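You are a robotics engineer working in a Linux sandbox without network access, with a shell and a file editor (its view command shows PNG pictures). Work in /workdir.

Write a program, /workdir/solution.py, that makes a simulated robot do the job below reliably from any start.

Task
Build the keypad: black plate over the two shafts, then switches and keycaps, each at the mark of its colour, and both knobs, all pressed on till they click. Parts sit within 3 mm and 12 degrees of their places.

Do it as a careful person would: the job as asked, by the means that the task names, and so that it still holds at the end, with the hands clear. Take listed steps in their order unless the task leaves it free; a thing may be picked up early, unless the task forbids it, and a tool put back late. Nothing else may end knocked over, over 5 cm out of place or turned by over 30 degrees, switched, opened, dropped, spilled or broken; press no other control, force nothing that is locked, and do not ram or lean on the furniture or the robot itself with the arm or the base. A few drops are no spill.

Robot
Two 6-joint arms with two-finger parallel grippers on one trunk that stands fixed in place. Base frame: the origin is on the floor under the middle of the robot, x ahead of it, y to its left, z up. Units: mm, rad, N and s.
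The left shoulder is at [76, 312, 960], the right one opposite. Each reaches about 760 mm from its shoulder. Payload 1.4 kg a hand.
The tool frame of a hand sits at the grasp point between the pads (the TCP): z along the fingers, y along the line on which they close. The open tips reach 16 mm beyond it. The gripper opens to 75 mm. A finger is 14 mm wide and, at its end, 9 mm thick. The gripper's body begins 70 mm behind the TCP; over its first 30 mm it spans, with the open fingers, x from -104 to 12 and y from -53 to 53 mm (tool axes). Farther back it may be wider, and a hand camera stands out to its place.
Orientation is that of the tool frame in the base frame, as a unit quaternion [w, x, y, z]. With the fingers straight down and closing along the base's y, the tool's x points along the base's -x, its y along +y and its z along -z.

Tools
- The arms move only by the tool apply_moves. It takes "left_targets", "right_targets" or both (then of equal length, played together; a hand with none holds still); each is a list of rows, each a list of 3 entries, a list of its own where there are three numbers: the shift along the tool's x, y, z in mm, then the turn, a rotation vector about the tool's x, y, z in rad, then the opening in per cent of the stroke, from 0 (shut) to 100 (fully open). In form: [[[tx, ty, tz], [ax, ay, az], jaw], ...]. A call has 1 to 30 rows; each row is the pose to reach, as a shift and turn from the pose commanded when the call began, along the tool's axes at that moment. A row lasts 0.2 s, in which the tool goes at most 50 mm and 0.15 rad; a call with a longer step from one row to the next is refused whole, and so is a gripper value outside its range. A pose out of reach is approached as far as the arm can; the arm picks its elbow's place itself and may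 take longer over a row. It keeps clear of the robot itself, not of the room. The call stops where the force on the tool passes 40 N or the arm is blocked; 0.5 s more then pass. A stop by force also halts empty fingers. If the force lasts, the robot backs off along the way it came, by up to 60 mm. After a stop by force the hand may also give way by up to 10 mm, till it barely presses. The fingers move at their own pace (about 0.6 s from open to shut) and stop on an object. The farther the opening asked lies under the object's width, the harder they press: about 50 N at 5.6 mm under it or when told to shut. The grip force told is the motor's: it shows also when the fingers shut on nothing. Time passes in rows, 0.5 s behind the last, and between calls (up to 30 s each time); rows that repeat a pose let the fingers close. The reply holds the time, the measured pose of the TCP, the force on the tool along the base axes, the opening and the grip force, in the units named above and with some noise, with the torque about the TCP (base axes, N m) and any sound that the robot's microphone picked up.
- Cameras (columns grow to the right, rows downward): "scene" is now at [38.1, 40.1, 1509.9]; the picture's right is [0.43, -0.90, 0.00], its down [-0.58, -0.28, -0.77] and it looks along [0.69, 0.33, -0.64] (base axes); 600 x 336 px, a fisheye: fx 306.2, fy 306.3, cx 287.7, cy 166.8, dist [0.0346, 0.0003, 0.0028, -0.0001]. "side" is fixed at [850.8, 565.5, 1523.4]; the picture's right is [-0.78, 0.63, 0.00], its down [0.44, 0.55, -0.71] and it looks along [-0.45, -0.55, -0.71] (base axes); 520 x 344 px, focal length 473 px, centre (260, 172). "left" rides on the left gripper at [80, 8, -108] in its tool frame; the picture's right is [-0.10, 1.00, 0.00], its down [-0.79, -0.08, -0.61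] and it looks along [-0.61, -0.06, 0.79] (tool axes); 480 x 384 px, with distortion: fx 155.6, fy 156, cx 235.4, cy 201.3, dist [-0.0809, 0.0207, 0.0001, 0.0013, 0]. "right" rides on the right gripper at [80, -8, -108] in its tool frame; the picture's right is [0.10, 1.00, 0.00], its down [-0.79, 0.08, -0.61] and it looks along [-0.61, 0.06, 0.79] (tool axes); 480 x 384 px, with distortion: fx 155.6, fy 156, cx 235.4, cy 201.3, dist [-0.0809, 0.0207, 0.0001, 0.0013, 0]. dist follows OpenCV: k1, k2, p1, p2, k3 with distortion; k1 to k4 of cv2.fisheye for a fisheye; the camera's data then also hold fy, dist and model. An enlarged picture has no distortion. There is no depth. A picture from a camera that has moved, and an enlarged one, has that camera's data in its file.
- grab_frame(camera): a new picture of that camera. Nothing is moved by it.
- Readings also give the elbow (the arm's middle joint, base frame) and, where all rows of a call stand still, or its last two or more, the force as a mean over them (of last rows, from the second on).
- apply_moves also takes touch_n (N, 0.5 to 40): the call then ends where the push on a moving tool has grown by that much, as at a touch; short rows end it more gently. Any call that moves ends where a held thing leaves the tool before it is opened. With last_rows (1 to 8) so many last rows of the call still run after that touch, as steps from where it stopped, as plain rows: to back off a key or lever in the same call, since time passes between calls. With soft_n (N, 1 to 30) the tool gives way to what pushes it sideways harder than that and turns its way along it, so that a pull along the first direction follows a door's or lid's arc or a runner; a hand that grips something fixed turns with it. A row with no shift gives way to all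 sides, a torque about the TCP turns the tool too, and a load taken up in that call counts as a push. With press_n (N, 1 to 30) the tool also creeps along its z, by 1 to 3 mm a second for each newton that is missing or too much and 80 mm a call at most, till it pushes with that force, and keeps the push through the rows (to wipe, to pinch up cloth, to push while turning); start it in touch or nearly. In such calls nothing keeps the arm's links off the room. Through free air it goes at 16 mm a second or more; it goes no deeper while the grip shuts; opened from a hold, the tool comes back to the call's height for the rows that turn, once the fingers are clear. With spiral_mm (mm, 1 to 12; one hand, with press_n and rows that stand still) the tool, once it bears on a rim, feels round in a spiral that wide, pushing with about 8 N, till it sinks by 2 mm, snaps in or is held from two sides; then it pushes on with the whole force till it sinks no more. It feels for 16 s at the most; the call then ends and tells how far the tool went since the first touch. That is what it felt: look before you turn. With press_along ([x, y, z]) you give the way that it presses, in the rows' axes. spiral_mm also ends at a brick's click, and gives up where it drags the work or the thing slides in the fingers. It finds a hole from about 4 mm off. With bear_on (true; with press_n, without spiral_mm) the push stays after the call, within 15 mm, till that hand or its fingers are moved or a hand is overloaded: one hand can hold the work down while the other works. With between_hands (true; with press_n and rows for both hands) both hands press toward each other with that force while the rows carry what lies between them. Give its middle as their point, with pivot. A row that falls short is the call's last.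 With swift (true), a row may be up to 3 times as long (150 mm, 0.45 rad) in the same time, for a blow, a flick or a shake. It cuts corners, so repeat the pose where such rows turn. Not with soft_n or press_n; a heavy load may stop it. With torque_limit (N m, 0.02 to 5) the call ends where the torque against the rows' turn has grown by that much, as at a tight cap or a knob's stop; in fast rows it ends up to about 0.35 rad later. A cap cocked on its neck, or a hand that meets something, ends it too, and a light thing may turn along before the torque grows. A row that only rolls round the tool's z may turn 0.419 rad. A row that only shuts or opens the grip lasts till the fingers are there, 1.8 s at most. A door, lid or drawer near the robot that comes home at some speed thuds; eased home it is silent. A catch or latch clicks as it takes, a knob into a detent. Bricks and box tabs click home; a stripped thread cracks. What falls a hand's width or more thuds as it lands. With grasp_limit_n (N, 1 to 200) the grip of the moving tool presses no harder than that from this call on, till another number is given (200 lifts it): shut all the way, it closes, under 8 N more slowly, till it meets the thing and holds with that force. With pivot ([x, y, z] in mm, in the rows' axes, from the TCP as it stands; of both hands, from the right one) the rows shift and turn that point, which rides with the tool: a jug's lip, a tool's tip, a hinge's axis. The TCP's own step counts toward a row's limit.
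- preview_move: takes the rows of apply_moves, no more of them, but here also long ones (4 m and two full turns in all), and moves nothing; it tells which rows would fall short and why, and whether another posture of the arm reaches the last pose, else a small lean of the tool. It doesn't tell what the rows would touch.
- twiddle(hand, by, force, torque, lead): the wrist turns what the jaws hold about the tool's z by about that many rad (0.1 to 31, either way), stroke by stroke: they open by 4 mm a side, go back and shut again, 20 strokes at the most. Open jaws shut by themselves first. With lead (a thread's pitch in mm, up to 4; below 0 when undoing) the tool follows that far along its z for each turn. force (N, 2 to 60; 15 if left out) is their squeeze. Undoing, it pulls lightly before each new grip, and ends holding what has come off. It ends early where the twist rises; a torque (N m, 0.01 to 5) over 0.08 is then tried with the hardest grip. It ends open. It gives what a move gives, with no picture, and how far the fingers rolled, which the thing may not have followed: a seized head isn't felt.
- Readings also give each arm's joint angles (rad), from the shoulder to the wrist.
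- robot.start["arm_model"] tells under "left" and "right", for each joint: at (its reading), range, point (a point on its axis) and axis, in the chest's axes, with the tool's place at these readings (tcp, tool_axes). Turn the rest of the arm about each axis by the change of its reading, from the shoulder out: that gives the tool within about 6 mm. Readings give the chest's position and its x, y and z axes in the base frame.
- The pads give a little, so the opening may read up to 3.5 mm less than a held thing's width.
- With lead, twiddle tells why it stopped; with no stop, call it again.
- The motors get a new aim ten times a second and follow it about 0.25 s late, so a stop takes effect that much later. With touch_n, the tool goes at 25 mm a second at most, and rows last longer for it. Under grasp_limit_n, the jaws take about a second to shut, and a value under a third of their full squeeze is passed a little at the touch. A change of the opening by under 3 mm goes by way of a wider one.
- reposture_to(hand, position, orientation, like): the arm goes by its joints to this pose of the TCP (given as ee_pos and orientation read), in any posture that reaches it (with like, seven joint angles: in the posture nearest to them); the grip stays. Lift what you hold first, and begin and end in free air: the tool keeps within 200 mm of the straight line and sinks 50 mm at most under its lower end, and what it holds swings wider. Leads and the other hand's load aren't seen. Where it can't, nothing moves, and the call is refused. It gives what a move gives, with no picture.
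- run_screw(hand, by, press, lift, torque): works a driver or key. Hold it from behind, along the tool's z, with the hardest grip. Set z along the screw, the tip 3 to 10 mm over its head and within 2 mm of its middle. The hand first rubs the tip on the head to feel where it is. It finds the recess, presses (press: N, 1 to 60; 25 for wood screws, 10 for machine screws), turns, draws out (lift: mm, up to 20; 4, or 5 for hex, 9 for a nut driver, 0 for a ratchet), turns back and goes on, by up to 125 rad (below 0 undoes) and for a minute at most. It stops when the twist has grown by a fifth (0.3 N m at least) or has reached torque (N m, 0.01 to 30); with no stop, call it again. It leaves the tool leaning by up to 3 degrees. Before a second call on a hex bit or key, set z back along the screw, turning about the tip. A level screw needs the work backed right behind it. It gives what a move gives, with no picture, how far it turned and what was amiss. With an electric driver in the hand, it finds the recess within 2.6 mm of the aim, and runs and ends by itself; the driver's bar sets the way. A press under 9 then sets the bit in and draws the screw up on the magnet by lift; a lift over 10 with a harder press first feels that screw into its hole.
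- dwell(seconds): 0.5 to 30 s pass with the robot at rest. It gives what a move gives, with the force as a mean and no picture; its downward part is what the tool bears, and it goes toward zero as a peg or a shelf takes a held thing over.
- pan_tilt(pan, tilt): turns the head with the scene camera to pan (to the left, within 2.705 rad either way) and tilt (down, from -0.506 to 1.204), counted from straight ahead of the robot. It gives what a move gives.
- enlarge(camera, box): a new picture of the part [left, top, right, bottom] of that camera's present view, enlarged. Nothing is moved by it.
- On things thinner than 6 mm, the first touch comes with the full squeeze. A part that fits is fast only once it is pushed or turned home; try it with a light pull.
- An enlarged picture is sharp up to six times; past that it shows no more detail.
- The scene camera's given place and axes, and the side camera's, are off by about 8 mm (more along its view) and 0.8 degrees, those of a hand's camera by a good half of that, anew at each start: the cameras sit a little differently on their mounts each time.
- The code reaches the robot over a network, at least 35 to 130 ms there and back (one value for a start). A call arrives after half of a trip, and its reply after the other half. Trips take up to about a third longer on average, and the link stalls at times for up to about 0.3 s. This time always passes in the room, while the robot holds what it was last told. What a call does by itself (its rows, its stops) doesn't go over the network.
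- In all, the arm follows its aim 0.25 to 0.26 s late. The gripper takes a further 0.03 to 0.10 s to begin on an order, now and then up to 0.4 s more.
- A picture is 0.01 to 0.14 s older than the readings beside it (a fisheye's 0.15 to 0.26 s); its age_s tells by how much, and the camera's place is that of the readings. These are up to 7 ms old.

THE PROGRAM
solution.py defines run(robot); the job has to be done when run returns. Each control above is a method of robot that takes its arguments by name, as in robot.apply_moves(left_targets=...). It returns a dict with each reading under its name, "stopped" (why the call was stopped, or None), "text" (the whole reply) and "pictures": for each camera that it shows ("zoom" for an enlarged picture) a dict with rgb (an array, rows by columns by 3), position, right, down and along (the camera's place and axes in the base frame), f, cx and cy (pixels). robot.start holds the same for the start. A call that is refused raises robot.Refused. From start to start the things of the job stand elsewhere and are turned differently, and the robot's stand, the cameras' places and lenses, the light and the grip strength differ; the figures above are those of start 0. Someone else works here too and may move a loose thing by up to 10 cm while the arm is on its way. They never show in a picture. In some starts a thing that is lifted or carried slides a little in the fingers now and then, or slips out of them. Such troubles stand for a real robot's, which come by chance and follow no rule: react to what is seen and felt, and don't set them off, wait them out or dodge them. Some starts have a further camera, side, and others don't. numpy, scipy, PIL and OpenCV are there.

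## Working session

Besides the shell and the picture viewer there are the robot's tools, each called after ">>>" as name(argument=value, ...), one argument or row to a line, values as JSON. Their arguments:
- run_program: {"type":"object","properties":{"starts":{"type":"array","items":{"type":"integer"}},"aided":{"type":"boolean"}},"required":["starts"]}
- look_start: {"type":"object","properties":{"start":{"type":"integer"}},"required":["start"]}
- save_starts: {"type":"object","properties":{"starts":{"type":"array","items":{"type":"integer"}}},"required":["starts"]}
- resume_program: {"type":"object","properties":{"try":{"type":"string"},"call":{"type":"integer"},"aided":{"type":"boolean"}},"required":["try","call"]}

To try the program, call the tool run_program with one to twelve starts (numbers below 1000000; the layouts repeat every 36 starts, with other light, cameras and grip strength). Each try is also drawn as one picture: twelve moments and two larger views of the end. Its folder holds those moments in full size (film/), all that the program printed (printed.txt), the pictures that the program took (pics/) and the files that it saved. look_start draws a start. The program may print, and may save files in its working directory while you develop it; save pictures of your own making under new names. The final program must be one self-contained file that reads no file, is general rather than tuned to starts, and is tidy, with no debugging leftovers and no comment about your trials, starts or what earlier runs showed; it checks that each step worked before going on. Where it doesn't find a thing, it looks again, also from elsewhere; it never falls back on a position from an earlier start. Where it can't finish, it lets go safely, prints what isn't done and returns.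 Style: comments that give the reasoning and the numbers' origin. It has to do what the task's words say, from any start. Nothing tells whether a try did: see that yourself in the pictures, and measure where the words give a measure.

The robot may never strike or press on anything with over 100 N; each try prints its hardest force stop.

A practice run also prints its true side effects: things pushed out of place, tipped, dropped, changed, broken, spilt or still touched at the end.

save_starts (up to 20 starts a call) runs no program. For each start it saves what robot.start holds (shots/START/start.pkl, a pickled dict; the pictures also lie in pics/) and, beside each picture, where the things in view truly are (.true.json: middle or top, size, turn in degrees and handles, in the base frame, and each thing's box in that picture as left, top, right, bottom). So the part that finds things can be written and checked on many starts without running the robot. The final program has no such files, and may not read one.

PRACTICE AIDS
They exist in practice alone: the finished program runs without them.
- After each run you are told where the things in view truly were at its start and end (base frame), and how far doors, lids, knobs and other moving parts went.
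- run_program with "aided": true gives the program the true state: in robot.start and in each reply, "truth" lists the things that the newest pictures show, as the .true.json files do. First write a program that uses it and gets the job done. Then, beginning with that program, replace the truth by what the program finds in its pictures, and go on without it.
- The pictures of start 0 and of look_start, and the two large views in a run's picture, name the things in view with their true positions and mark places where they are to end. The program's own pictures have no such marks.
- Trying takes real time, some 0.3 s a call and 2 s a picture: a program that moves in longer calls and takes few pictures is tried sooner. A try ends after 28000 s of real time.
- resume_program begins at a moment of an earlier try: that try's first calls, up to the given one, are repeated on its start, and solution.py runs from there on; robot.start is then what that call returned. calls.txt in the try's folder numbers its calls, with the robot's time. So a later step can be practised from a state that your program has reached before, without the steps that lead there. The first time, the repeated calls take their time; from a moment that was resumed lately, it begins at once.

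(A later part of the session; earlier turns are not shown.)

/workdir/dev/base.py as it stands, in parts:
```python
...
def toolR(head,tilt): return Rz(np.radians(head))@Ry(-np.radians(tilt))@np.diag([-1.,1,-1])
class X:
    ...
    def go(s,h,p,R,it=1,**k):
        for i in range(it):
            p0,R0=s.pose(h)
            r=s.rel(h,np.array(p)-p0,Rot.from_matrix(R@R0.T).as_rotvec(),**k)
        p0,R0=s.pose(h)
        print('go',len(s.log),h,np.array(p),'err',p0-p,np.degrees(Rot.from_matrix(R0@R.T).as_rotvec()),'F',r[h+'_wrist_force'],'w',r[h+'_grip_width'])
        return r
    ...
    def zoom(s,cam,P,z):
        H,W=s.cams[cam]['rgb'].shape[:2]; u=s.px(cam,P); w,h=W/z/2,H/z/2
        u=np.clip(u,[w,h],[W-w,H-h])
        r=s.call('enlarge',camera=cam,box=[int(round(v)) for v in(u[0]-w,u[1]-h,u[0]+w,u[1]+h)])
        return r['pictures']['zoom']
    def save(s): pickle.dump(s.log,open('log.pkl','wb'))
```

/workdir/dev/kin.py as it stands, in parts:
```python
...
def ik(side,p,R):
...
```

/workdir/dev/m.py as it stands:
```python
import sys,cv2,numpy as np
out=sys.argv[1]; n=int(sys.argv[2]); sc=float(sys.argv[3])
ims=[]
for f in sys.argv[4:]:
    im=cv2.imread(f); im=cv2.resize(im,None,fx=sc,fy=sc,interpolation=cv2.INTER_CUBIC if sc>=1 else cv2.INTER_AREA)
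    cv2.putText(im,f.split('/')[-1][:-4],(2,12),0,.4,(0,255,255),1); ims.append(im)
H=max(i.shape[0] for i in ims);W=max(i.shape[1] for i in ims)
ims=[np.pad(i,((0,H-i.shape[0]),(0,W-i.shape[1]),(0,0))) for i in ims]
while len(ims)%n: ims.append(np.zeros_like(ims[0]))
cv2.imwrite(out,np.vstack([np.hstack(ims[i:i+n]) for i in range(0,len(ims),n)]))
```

>>> run_program(
  starts=[3],
  aided=true,
)

```text
start 3: the program ran to its end; ended at 89 s after 102 calls; force stops 0; side effects: none; picture: runs/005_start3/film.png
truly, at the start (base frame, mm): keypad case middle [427.0, 67.0, 778.0], turned -87.0 degrees; black switch plate middle [291.0, 51.0, 774.0], turned -85.0 degrees; red key switch middle [344.0, 142.0, 771.0], turned 88.0 degrees; yellow key switch middle [445.0, 199.0, 771.0], turned 40.0 degrees; green key switch middle [319.0, 275.0, 771.0], turned 121.0 degrees; blue key switch middle [285.0, 204.0, 771.0], turned 35.0 degrees; red keycap middle [322.0, -87.0, 765.0], turned -130.0 degrees; yellow keycap middle [352.0, 43.0, 765.0], turned -90.0 degrees; green keycap middle [374.0, -137.0, 765.0], turned 15.0 degrees; blue keycap middle [555.0, -138.0, 765.0], turned -58.0 degrees; silver knob middle [492.0, -80.0, 768.0], turned 106.0 degrees; silver knob middle [409.0, -199.0, 768.0], turned 9.0 degrees; plate rest middle [291.0, 51.0, 766.0], turned -85.0 degrees; folded glasses middle [528.0, 70.0, 781.0], turned -86.0 degrees; glasses case middle [580.0, 250.0, 780.0], turned -80.0 degrees; power bank middle [615.0, -30.0, 772.0], turned -90.0 degrees
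truly, at the end (base frame, mm): keypad case middle [427.0, 67.0, 778.0], turned -87.0 degrees; black switch plate middle [291.0, 51.0, 774.0], turned -85.0 degrees; red key switch middle [344.0, 142.0, 771.0], turned 88.0 degrees; yellow key switch middle [445.0, 199.0, 771.0], turned 40.0 degrees; green key switch middle [319.0, 275.0, 771.0], turned 121.0 degrees; blue key switch middle [285.0, 204.0, 771.0], turned 35.0 degrees; red keycap middle [322.0, -87.0, 765.0], turned -130.0 degrees; yellow keycap middle [352.0, 43.0, 765.0], turned -90.0 degrees; green keycap middle [374.0, -137.0, 765.0], turned 15.0 degrees; blue keycap middle [555.0, -138.0, 765.0], turned -58.0 degrees; silver knob middle [492.0, -80.0, 768.0], turned 106.0 degrees; silver knob middle [409.0, -199.0, 768.0], turned 9.0 degrees; folded glasses middle [528.0, 70.0, 781.0], turned -86.0 degrees; plate rest middle [291.0, 51.0, 766.0], turned -85.0 degrees; power bank middle [615.0, -30.0, 772.0], turned -90.0 degrees; glasses case middle [580.0, 250.0, 780.0], turned -80.0 degrees
] [-0.9  0.1 -0.8] [0.11 0.11 0.02] [1.5, -0.7, 1.2]
[-1. -0. -0.] [-1.2  0.8 -0.7] [ 0.13  0.25 -0.09] [1.2, -1.4, -0.9]
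[-1. -0. -0.] [-1.2  0.1  0. ] [ 0.02 -0.   -0.11] [6.8, -3.8, -1.2]
[-3. -0. -0.] [-2.6  0.6 -0.3] [-0.04  0.    0.23] [8.0, -4.4, -0.5]
[-3. -0. -0.] [-3.6 -0.2 -0.2] [-0.09  0.11 -0.13] [2.4, -1.9, -0.6]
[3. 0. 0.] [ 0.5  0.8 -0.3] [0.09 0.   0.13] [-1.4, 1.3, -1.0]
[3. 0. 0.] [ 4.5 -1.7  3.5] [-0.47 -0.7   0.03] [-2.1, 1.4, 0.6]
[0. 1. 0.] [ 0.  -0.1  0.1] [0. 0. 0.] [-2.3, 1.6, 0.1]
[0. 1. 0.] [0.6 0.9 0.2] [0. 0. 0.] [-1.5, -0.1, 0.0]
[0. 1. 0.] [0.6 1.4 0.2] [0.11 0.   0.02] [0.6, 0.2, 1.3]
[0. 1. 0.] [-0.3  0.3 -0.5] [-0.    0.11 -0.  ] [1.8, -1.1, 0.3]
[0. 1. 0.] [-0.2  0.9 -0.9] [ 0.13  0.11 -0.09] [1.2, -1.0, 0.2]
[0. 1. 0.] [0.5 1.5 0. ] [0.09 0.   0.13] [1.2, -1.7, 0.1]
[-0. -1. -0.] [-0.1 -0.8 -0.3] [-0.09 -0.   -0.13] [1.0, -0.6, 1.6]
[-0. -1. -0.] [0.2 0.2 0. ] [0. 0. 0.] [0.0, -0.9, -0.3]
[-0. -1. -0.] [-0.4 -0.9  0.5] [ 0.   -0.11  0.  ] [-2.3, 1.4, -1.0]
[-0. -1. -0.] [-0.2 -0.3 -0.3] [-0.    0.11 -0.  ] [-2.7, 1.6, -0.7]
[-0. -1. -0.] [ 0.1 -1.2 -0.1] [ 0.   -0.11  0.  ] [-2.5, 1.1, 1.1]
[-0. -1. -0.] [ 1.  -0.4  1.6] [-0.11 -0.11 -0.02] [-2.2, 2.3, -0.7]
[-0. -3. -0.] [ 0.  -3.2 -0.2] [-0.11  0.   -0.02] [-2.4, 2.5, 0.5]
[-0. -3. -0.] [-0.4 -3.3 -0.7] [ 0.    0.11 -0.  ] [-1.6, 2.0, -0.6]
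[0. 3. 0.] [0.6 1.1 0.4] [-0.02  0.    0.11] [2.3, -0.8, -0.1]
[0. 3. 0.] [-1.4  2.9 -2.5] [0.23 0.23 0.04] [3.2, -2.8, 0.3]
[0. 0. 1.] [-0.1 -0.1 -0.2] [ 0.    0.13 -0.  ] [-0.3, 0.1, -0.7]
[0. 0. 1.] [-0.1 -0.6  0.9] [ 0.02 -0.13 -0.11] [7.2, -4.3, -1.3]
[0. 0. 1.] [0.3 0.8 0. ] [-0.02  0.    0.11] [2.4, -1.5, -0.6]
[0. 0. 1.] [-0.2  0.4  1.1] [0. 0. 0.] [-1.0, 0.4, -1.5]
[0. 0. 1.] [0.3 0.7 0.9] [0.11 0.13 0.02] [2.3, -1.0, -1.1]
[0. 0. 1.] [-0.6  0.   0.7] [ 0.02 -0.   -0.11] [1.4, -0.6, -1.4]
[-0. -0. -1.] [ 0.   0.  -0.2] [0. 0. 0.] [1.4, -0.1, -0.5]
[-0. -0. -1.] [-0.1 -0.3 -0.1] [0. 0. 0.] [-1.0, -0.7, 0.1]
[-0. -0. -1.] [ 0.4 -0.4  0.6] [-0.13 -0.13  0.09] [0.0, -0.2, 0.0]
[-0. -0. -1.] [0.  0.1 0.1] [0. 0. 0.] [1.5, -0.3, 0.3]
[-0. -0. -1.] [ 0.   0.  -1.5] [ 0.02 -0.   -0.11] [1.1, -2.2, -0.2]
[-0. -0. -1.] [ 0.5 -0.1  0. ] [ 0.   -0.11  0.  ] [0.8, -0.9, 0.2]
[-0. -0. -3.] [ 0.3 -0.4 -1.6] [-0.11 -0.11 -0.02] [-1.6, 1.0, 1.8]
[-0. -0. -3.] [ 0.7  0.  -2.8] [-0.02  0.    0.11] [-0.3, -0.6, 0.9]
[0. 0. 3.] [-0.6  0.2  0.1] [0.11 0.11 0.02] [-0.7, -0.6, 0.3]
[0. 0. 3.] [-1.5  0.7  0.1] [ 0.13  0.36 -0.09] [0.0, 0.3, -0.8]
```

```bash
cd /workdir; head -42 runs/005_start3/printed.txt; p=runs/005_start3/pics; ls $p/*zoom.png | wc -l; python3 dev/m.py dev/a.png 3 1.1 $(ls $p/*zoom.png | head -15);  python3 dev/m.py dev/b.png 4 1 $(ls $p/*zoom.png | tail -14)
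```

```text
go 1 right [ 250 -450 1000] err [-0.5  0.7 -0.5] [-0.13  0.19  0.09] F [-1.1, 3.1, -3.4] w 75.1
go 2 left [330 330 950] err [ 0.4  0.6 -0.8] [0.41 0.55 0.31] F [4.2, 0.0, 1.3] w 74.9
go 10 left [400 250 850] err [-0.4 -1.3 -0.8] [-0.11  0.    0.  ] F [-4.1, -0.2, -0.3] w 22.4
go 15 left [400 250 850] err [0.5 0.5 0.1] [-0.08  0.08 -0.16] F [1.3, -0.9, -0.8] w 22.4
go 20 left [400 250 850] err [0.2 1.  0.8] [ 0.1  -0.12  0.32] F [-3.7, 2.1, -1.9] w 22.4
go 24 left [400 250 880] err [ 0.1 -2.2  0.1] [ 0.46 -0.11  0.23] F [-5.8, -0.1, -1.0] w 75.1
go 26 left [427.  67. 838.] err [ 0.4 -1.4 -0.9] [ 0.11  0.34 -0.34] F [-10.0, 6.2, -0.3] w 75.1
go 30 left [427.  67. 838.] err [-1.1 -0.5 -0.3] [0.15 0.04 0.39] F [1.5, -0.8, -0.1] w 75.1
go 34 left [423.86 126.92 838.  ] err [-0.26 -0.22  0.8 ] [-0.22 -0.41 -0.05] F [1.7, -1.1, 0.1] w 75.1
go 38 left [430.14   7.08 838.  ] err [ 0.96  0.22 -0.3 ] [-0.05  0.18  0.22] F [-5.9, 5.0, 0.8] w 75.1
go 42 left [427.  67. 838.] err [ 0.4 -0.7  0.7] [ 0.25 -0.07 -0.  ] F [-2.3, -0.1, 1.1] w 75.1
go 46 left [427.  67. 838.] err [-0.3  1.9 -1. ] [-0.04 -0.13 -0.01] F [8.2, -4.0, -0.6] w 75.1
go 50 left [427.  67. 838.] err [ 0.3 -1.4  0.4] [-0.09 -0.02  0.  ] F [3.2, -0.9, -0.9] w 75.1
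go 54 left [427.  67. 838.] err [-1.  -0.1 -1.5] [0.11 0.42 0.02] F [-1.8, 2.6, -0.6] w 75.1
[1. 0. 0.] [0.4 0.4 0.1] [-0.02 -0.11  0.11] [-0.8, 0.7, -1.0]
[1. 0. 0.] [1.2 1.1 0.1] [0. 0. 0.] [-5.4, 2.3, -1.0]
[1. 0. 0.] [-0.4 -0.5  0.1] [0. 0. 0.] [-0.8, 0.6, -0.9]
[1. 0. 0.] [ 2.2 -1.8  2.5] [-0.21 -0.47 -0.15] [4.5, -3.7, -0.7]
[1. 0. 0.] [ 0.   0.2 -0.4] [0.11 0.02 0.02] [-1.9, 3.2, -0.1]
[1. 0. 0.] [1.8 0.2 1.1] [-0.25 -0.13  0.07] [-1.5, 1.0, -1.0]
[-1. -0. -0.] [0. 0. 0.] [ 0.   -0.11  0.  ] [-0.5, 0.0, -0.5]
[-1. -0. -0.] [-0.2 -0.5  0.1] [0. 0. 0.] [1.9, -1.5, 0.3]
[-1. -0. -0.] [-0.3 -0.5  0.3] [ 0.02 -0.   -0.11] [0.5, -0.1, 0.7]
[-1. -0. -0.] [-0.9  0.1 -0.8] [0.11 0.11 0.02] [1.5, -0.7, 1.2]
[-1. -0. -0.] [-1.2  0.8 -0.7] [ 0.13  0.25 -0.09] [1.2, -1.4, -0.9]
[-1. -0. -0.] [-1.2  0.1  0. ] [ 0.02 -0.   -0.11] [6.8, -3.8, -1.2]
[-3. -0. -0.] [-2.6  0.6 -0.3] [-0.04  0.    0.23] [8.0, -4.4, -0.5]
[-3. -0. -0.] [-3.6 -0.2 -0.2] [-0.09  0.11 -0.13] [2.4, -1.9, -0.6]
[3. 0. 0.] [ 0.5  0.8 -0.3] [0.09 0.   0.13] [-1.4, 1.3, -1.0]
[3. 0. 0.] [ 4.5 -1.7  3.5] [-0.47 -0.7   0.03] [-2.1, 1.4, 0.6]
[0. 1. 0.] [ 0.  -0.1  0.1] [0. 0. 0.] [-2.3, 1.6, 0.1]
[0. 1. 0.] [0.6 0.9 0.2] [0. 0. 0.] [-1.5, -0.1, 0.0]
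[0. 1. 0.] [0.6 1.4 0.2] [0.11 0.   0.02] [0.6, 0.2, 1.3]
[0. 1. 0.] [-0.3  0.3 -0.5] [-0.    0.11 -0.  ] [1.8, -1.1, 0.3]
[0. 1. 0.] [-0.2  0.9 -0.9] [ 0.13  0.11 -0.09] [1.2, -1.0, 0.2]
[0. 1. 0.] [0.5 1.5 0. ] [0.09 0.   0.13] [1.2, -1.7, 0.1]
[-0. -1. -0.] [-0.1 -0.8 -0.3] [-0.09 -0.   -0.13] [1.0, -0.6, 1.6]
[-0. -1. -0.] [0.2 0.2 0. ] [0. 0. 0.] [0.0, -0.9, -0.3]
[-0. -1. -0.] [-0.4 -0.9  0.5] [ 0.   -0.11  0.  ] [-2.3, 1.4, -1.0]
[-0. -1. -0.] [-0.2 -0.3 -0.3] [-0.    0.11 -0.  ] [-2.7, 1.6, -0.7]
[-0. -1. -0.] [ 0.1 -1.2 -0.1] [ 0.   -0.11  0.  ] [-2.5, 1.1, 1.1]
[-0. -1. -0.] [ 1.  -0.4  1.6] [-0.11 -0.11 -0.02] [-2.2, 2.3, -0.7]
29
```

View /workdir/dev/a.png

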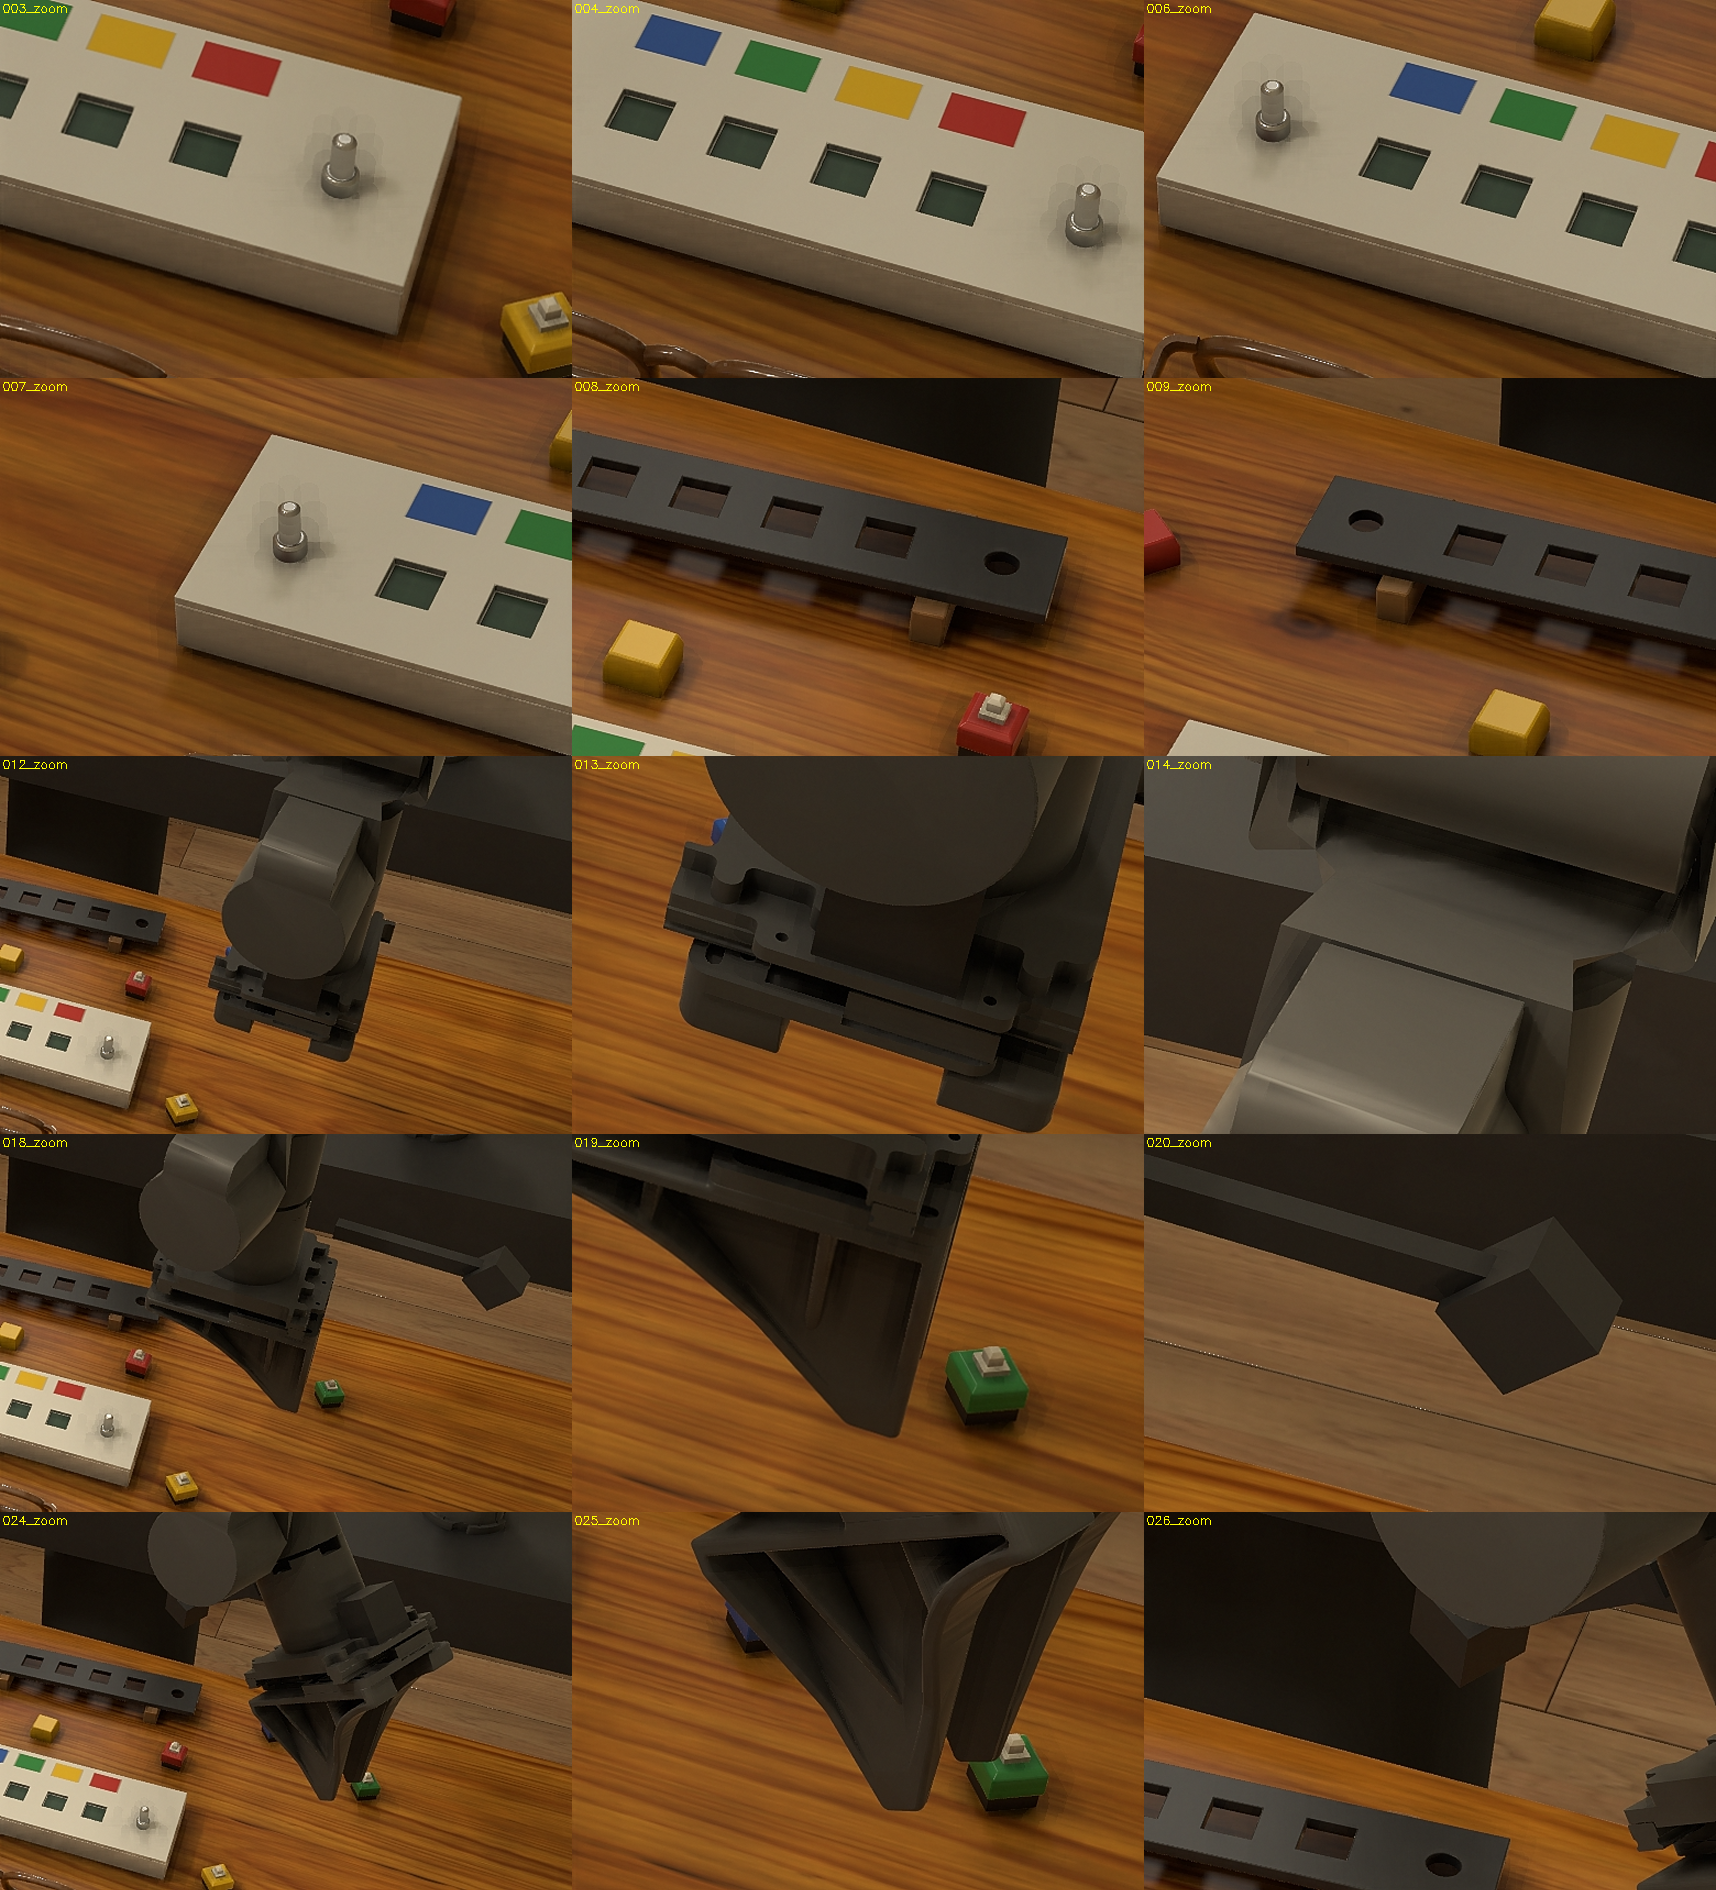

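View /workdir/dev/b.png

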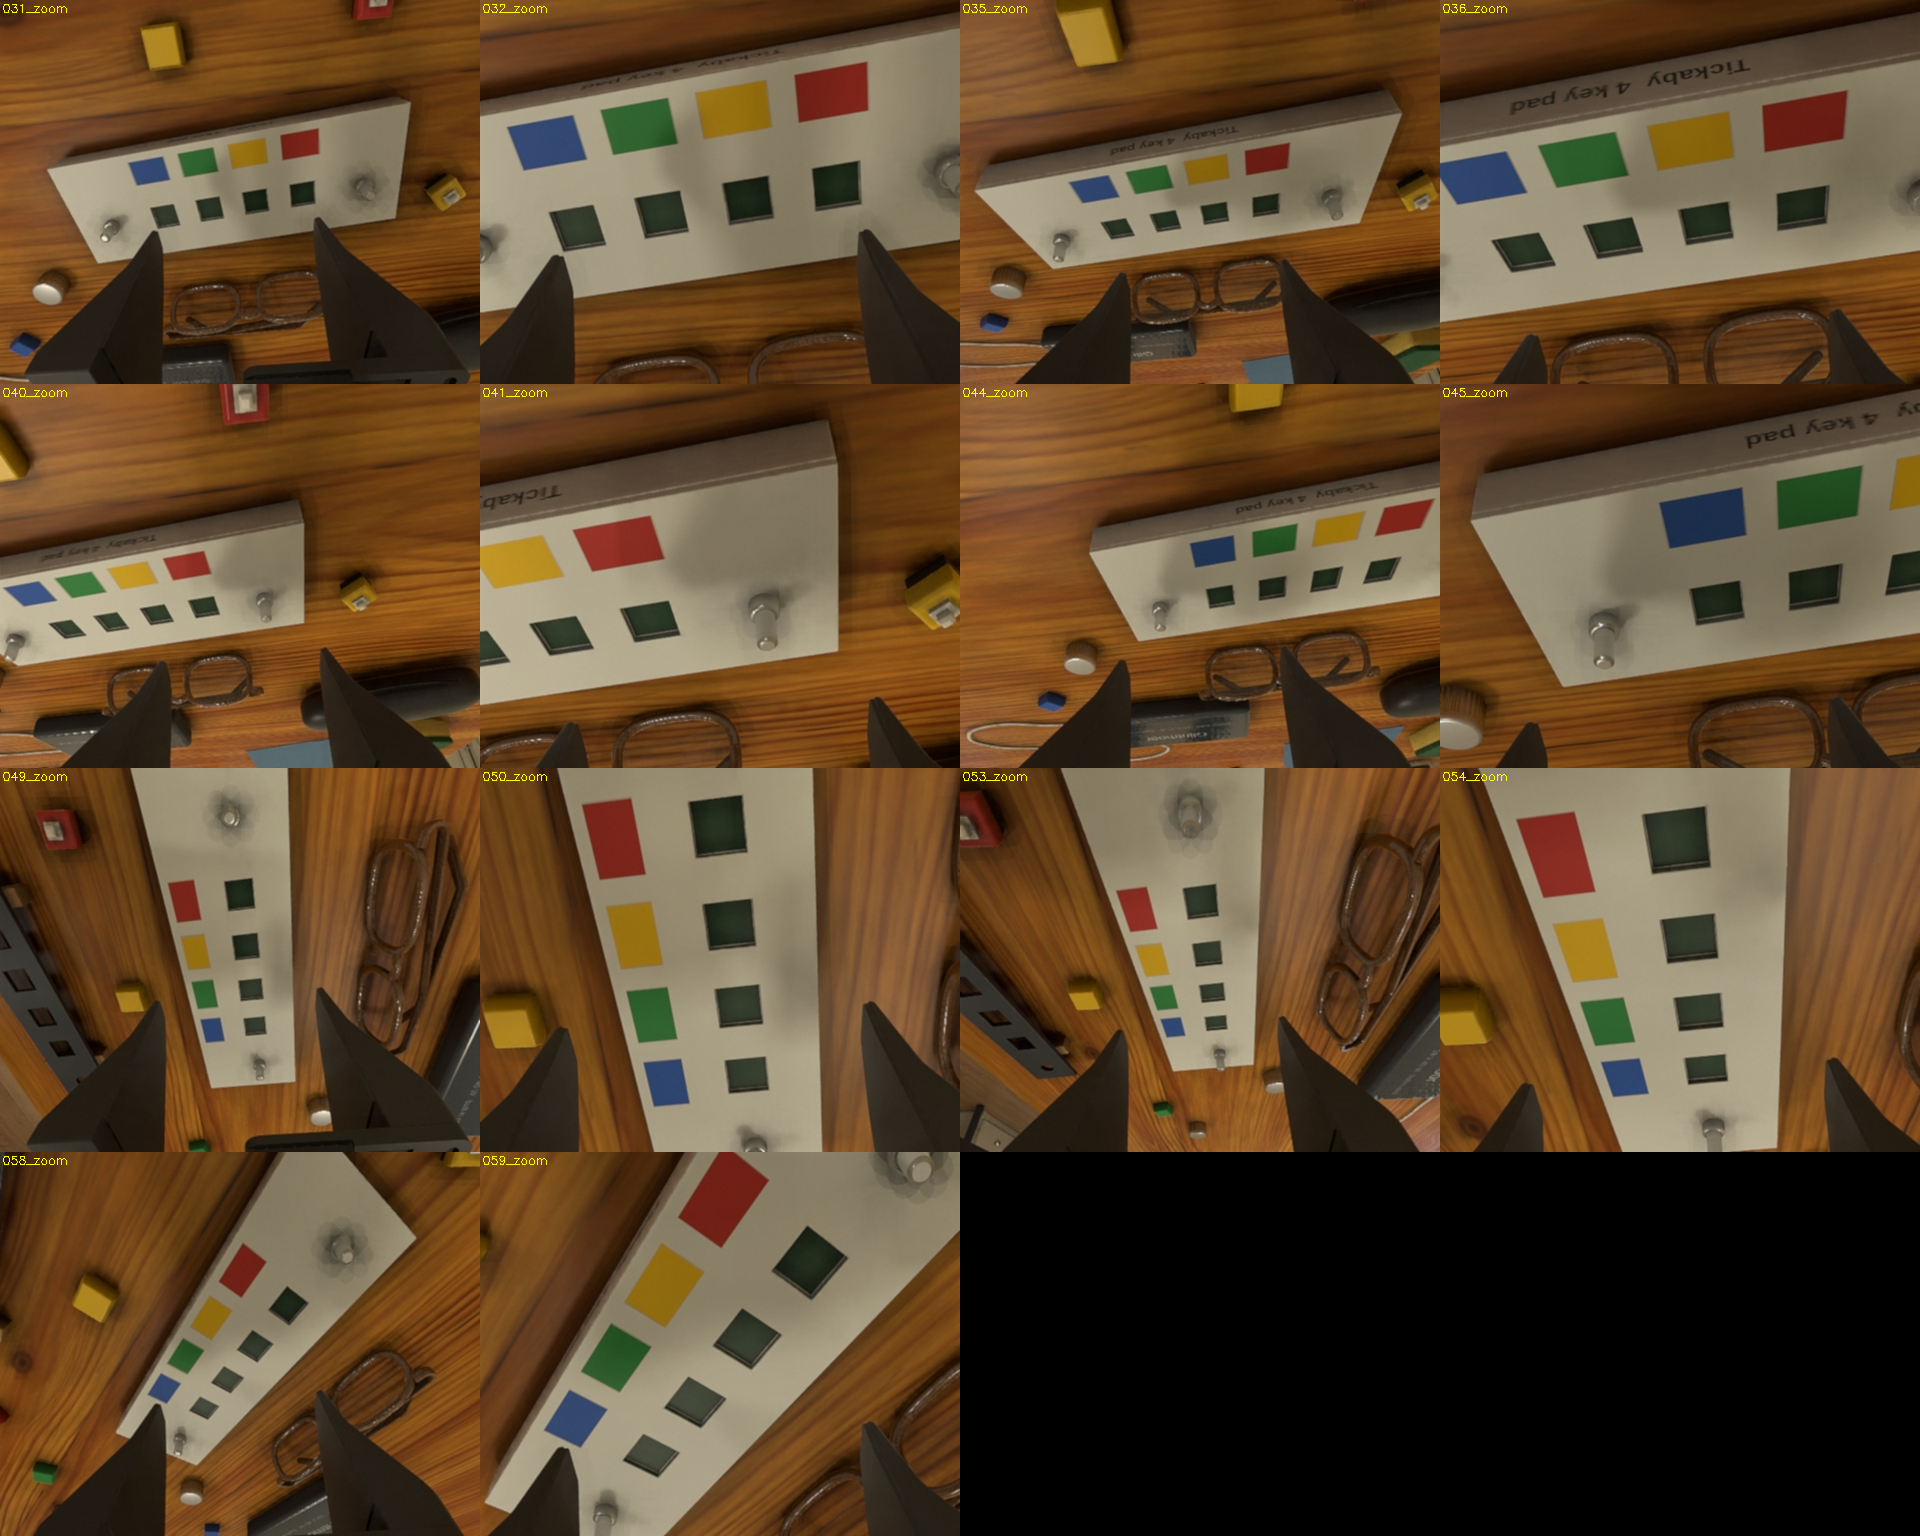

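```bash
cd /workdir; cat > dev/util.py <<'E'
import numpy as np, cv2, json, pickle, glob
from scipy.spatial.transform import Rotation as Rot
np.set_printoptions(precision=2,suppress=True,linewidth=160)
def load(f):
    d=json.load(open(f[:-4]+'.json')); d={k:(np.array(v) if isinstance(v,list) else v) for k,v in d.items()}
    d['rgb']=cv2.imread(f)[...,::-1].copy(); return d
def Rz(a): c,s=np.cos(a),np.sin(a); return np.array([[c,-s,0],[s,c,0],[0,0,1.]])
def proj(p,P):
    v=(np.asarray(P)-p['position'])@np.array([p['right'],p['down'],p['along']]).T
    return v[...,:2]/v[...,2:]*p['f']+[p['cx']-.5,p['cy']-.5]
def rect(p,C,yaw,z,xr,yr,s=8,grid=10):
    xs=np.arange(xr[0],xr[1],1/s); ys=np.arange(yr[1],yr[0],-1/s); X,Y=np.meshgrid(xs,ys)
    P=np.stack([X,Y,0*X],-1)@Rz(np.radians(yaw)).T+[C[0],C[1],z]
    u=proj(p,P).astype(np.float32)
    im=cv2.remap(p['rgb'],u[...,0],u[...,1],cv2.INTER_CUBIC)[...,::-1].copy()
    if grid:
      for x in range(-200,200,grid):
        for y in range(-100,100,grid): cv2.circle(im,(int((x-xr[0])*s),int((yr[1]-y)*s)),1,(255,255,0),-1)
    return im
E
cat > dev/t1.py <<'E'
from util import *
d='../runs/005_start3/pics/'
a=[rect(load(d+f'{n:03d}_zoom.png'),[427,67],-87,776,(-115,115),(-45,45),7) for n in(3,6)]
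a+=[rect(load(d+f'{n:03d}_zoom.png'),[291,51],-85,776,(-115,115),(-35,35),7) for n in(8,)]
cv2.imwrite('a.png',np.vstack(a))
E
cd dev; python3 t1.py
```

```text
(no output)
```

View /workdir/dev/a.png

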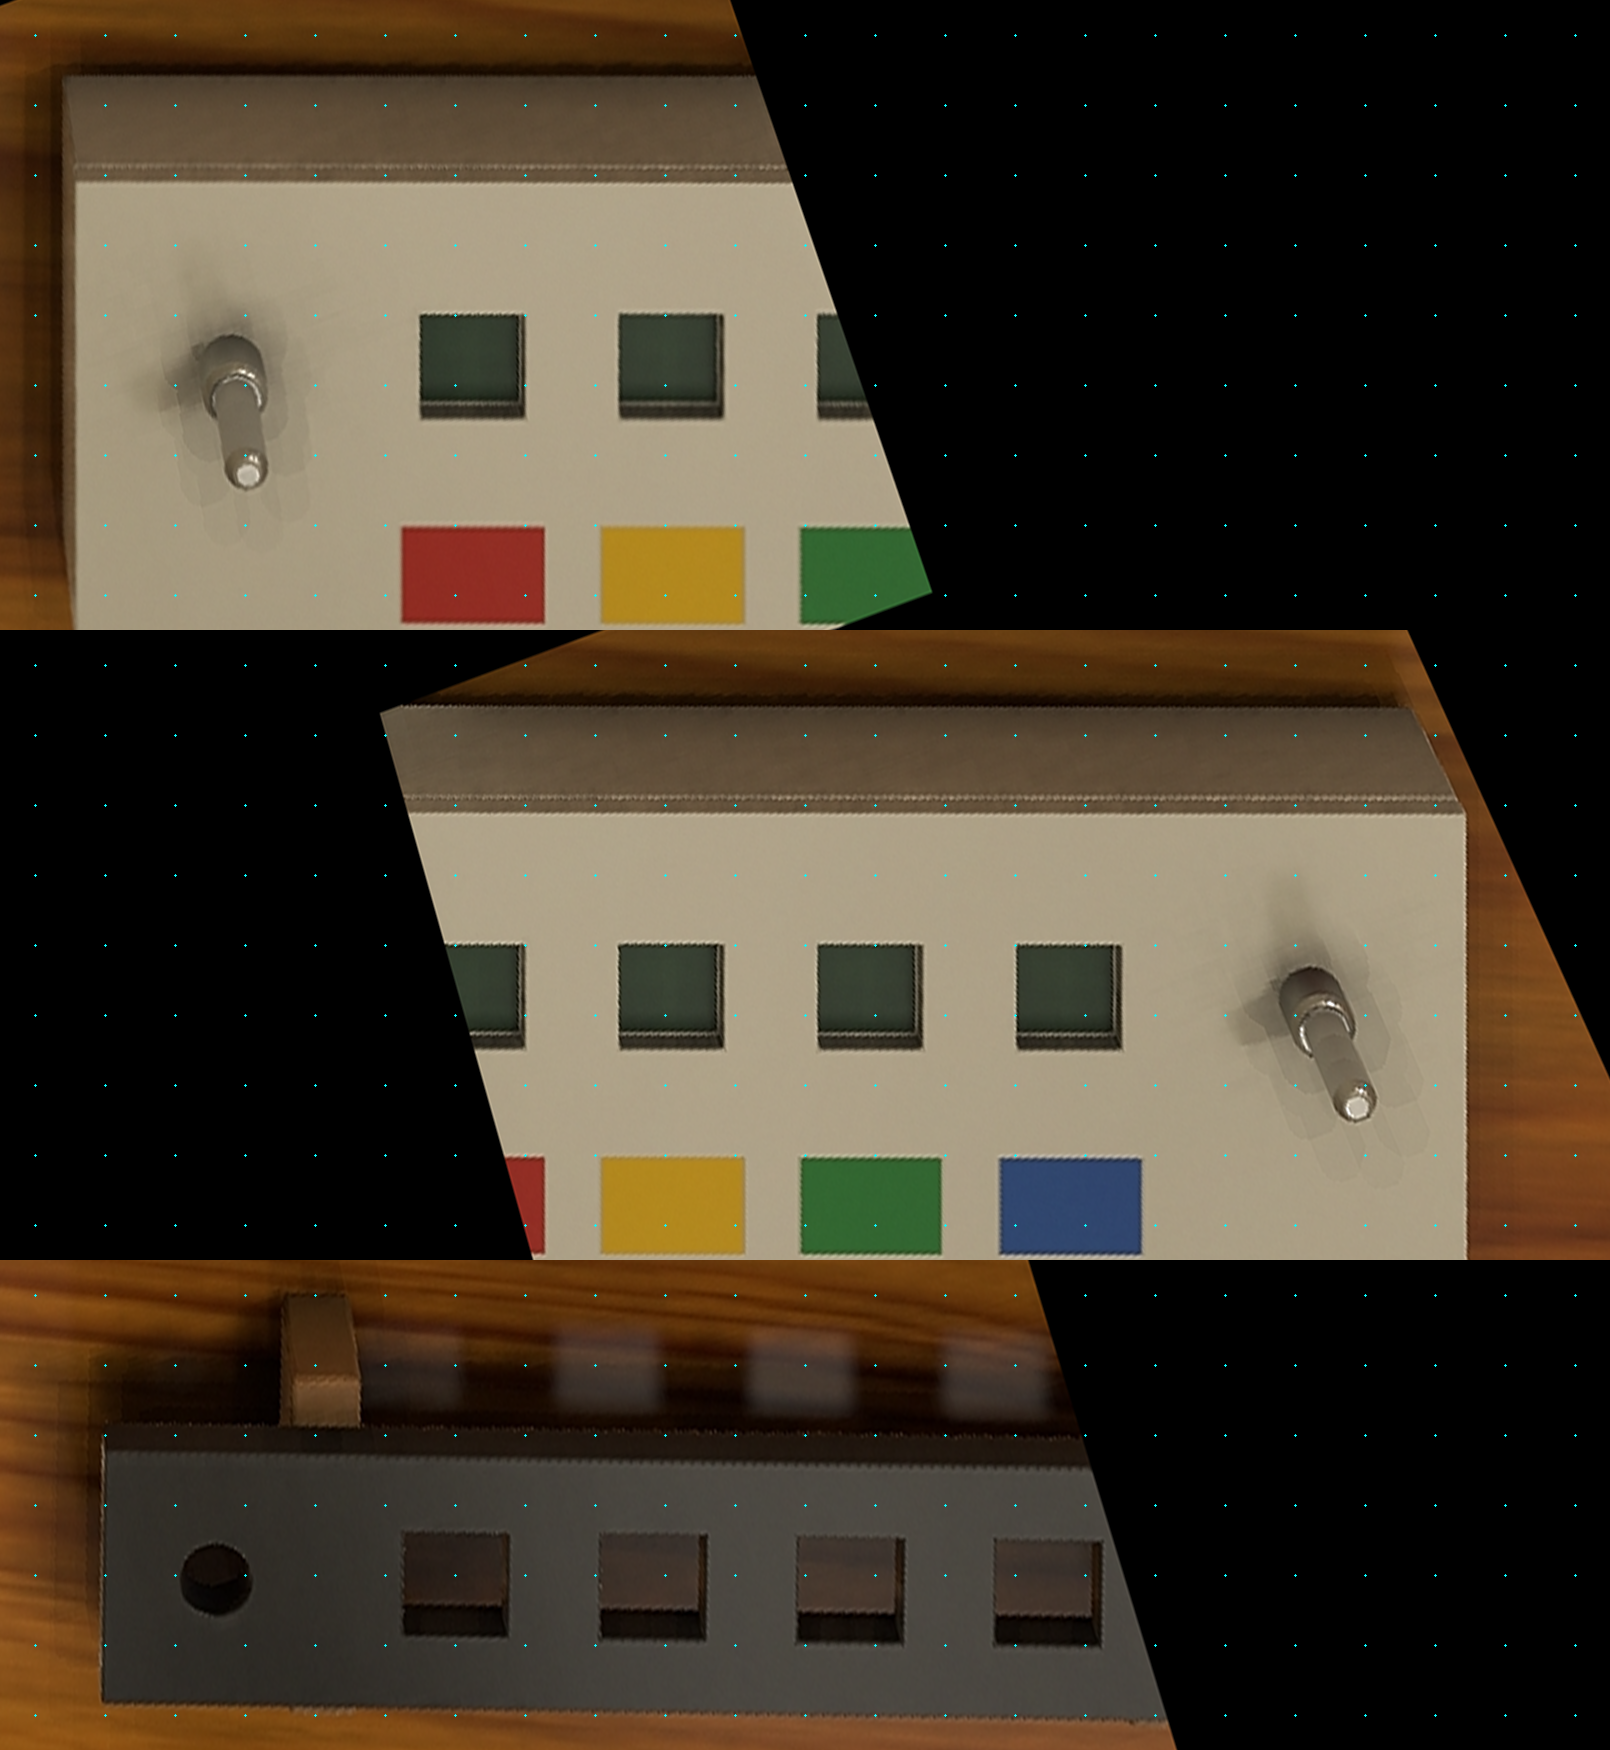

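```bash
cd /workdir; cat dev/base.py dev/kin.py | sed '/^def truth/,$d' | grep -v "^def toolR(head,tilt): return Rz(head)" > dev/base2.py; cat dev/base2.py > solution.py; cat >> solution.py <<'E'
def run(robot):
    x=X(robot)
    C=np.array(x.T['keypad case']['centre'])
    rng=np.random.default_rng(int(C[0]))
    pickle.dump({k:v for k,v in robot.start.items() if k!='pictures'},open('start.pkl','wb'))
    for h,sd in(('left',1),('right',-1)):
        o='right' if sd>0 else 'left'
        x.go(o,[250,-sd*450,1000],toolR(0,20))
        n=0;last=None
        for it in range(5000):
            p=C+[rng.uniform(-170,60),rng.uniform(-170,170),rng.uniform(65,140)]
            R=toolR(rng.uniform(-100,100),rng.uniform(-5,35))
            q,s=ik(sd,p,R)
            if s<8 or q[3]>1.48 or abs(q[5])>1.7 or p[0]<300: continue
            cam=p+R@[80,0,-108]; v=R.T@(C-cam); v/=np.linalg.norm(v)
            if v@[-.2,0,.98]<.8 or v[0]<-.5 or cam[0]<230: continue
            x.go(h,p,R,hold=1,jaw=100)
            d=np.linalg.norm(C-cam)
            x.zoom(h,C,float(np.clip(d/90,1.5,4)))
            n+=1
            if n>=22: break
    x.save()
E
```

```text
(no output)
```

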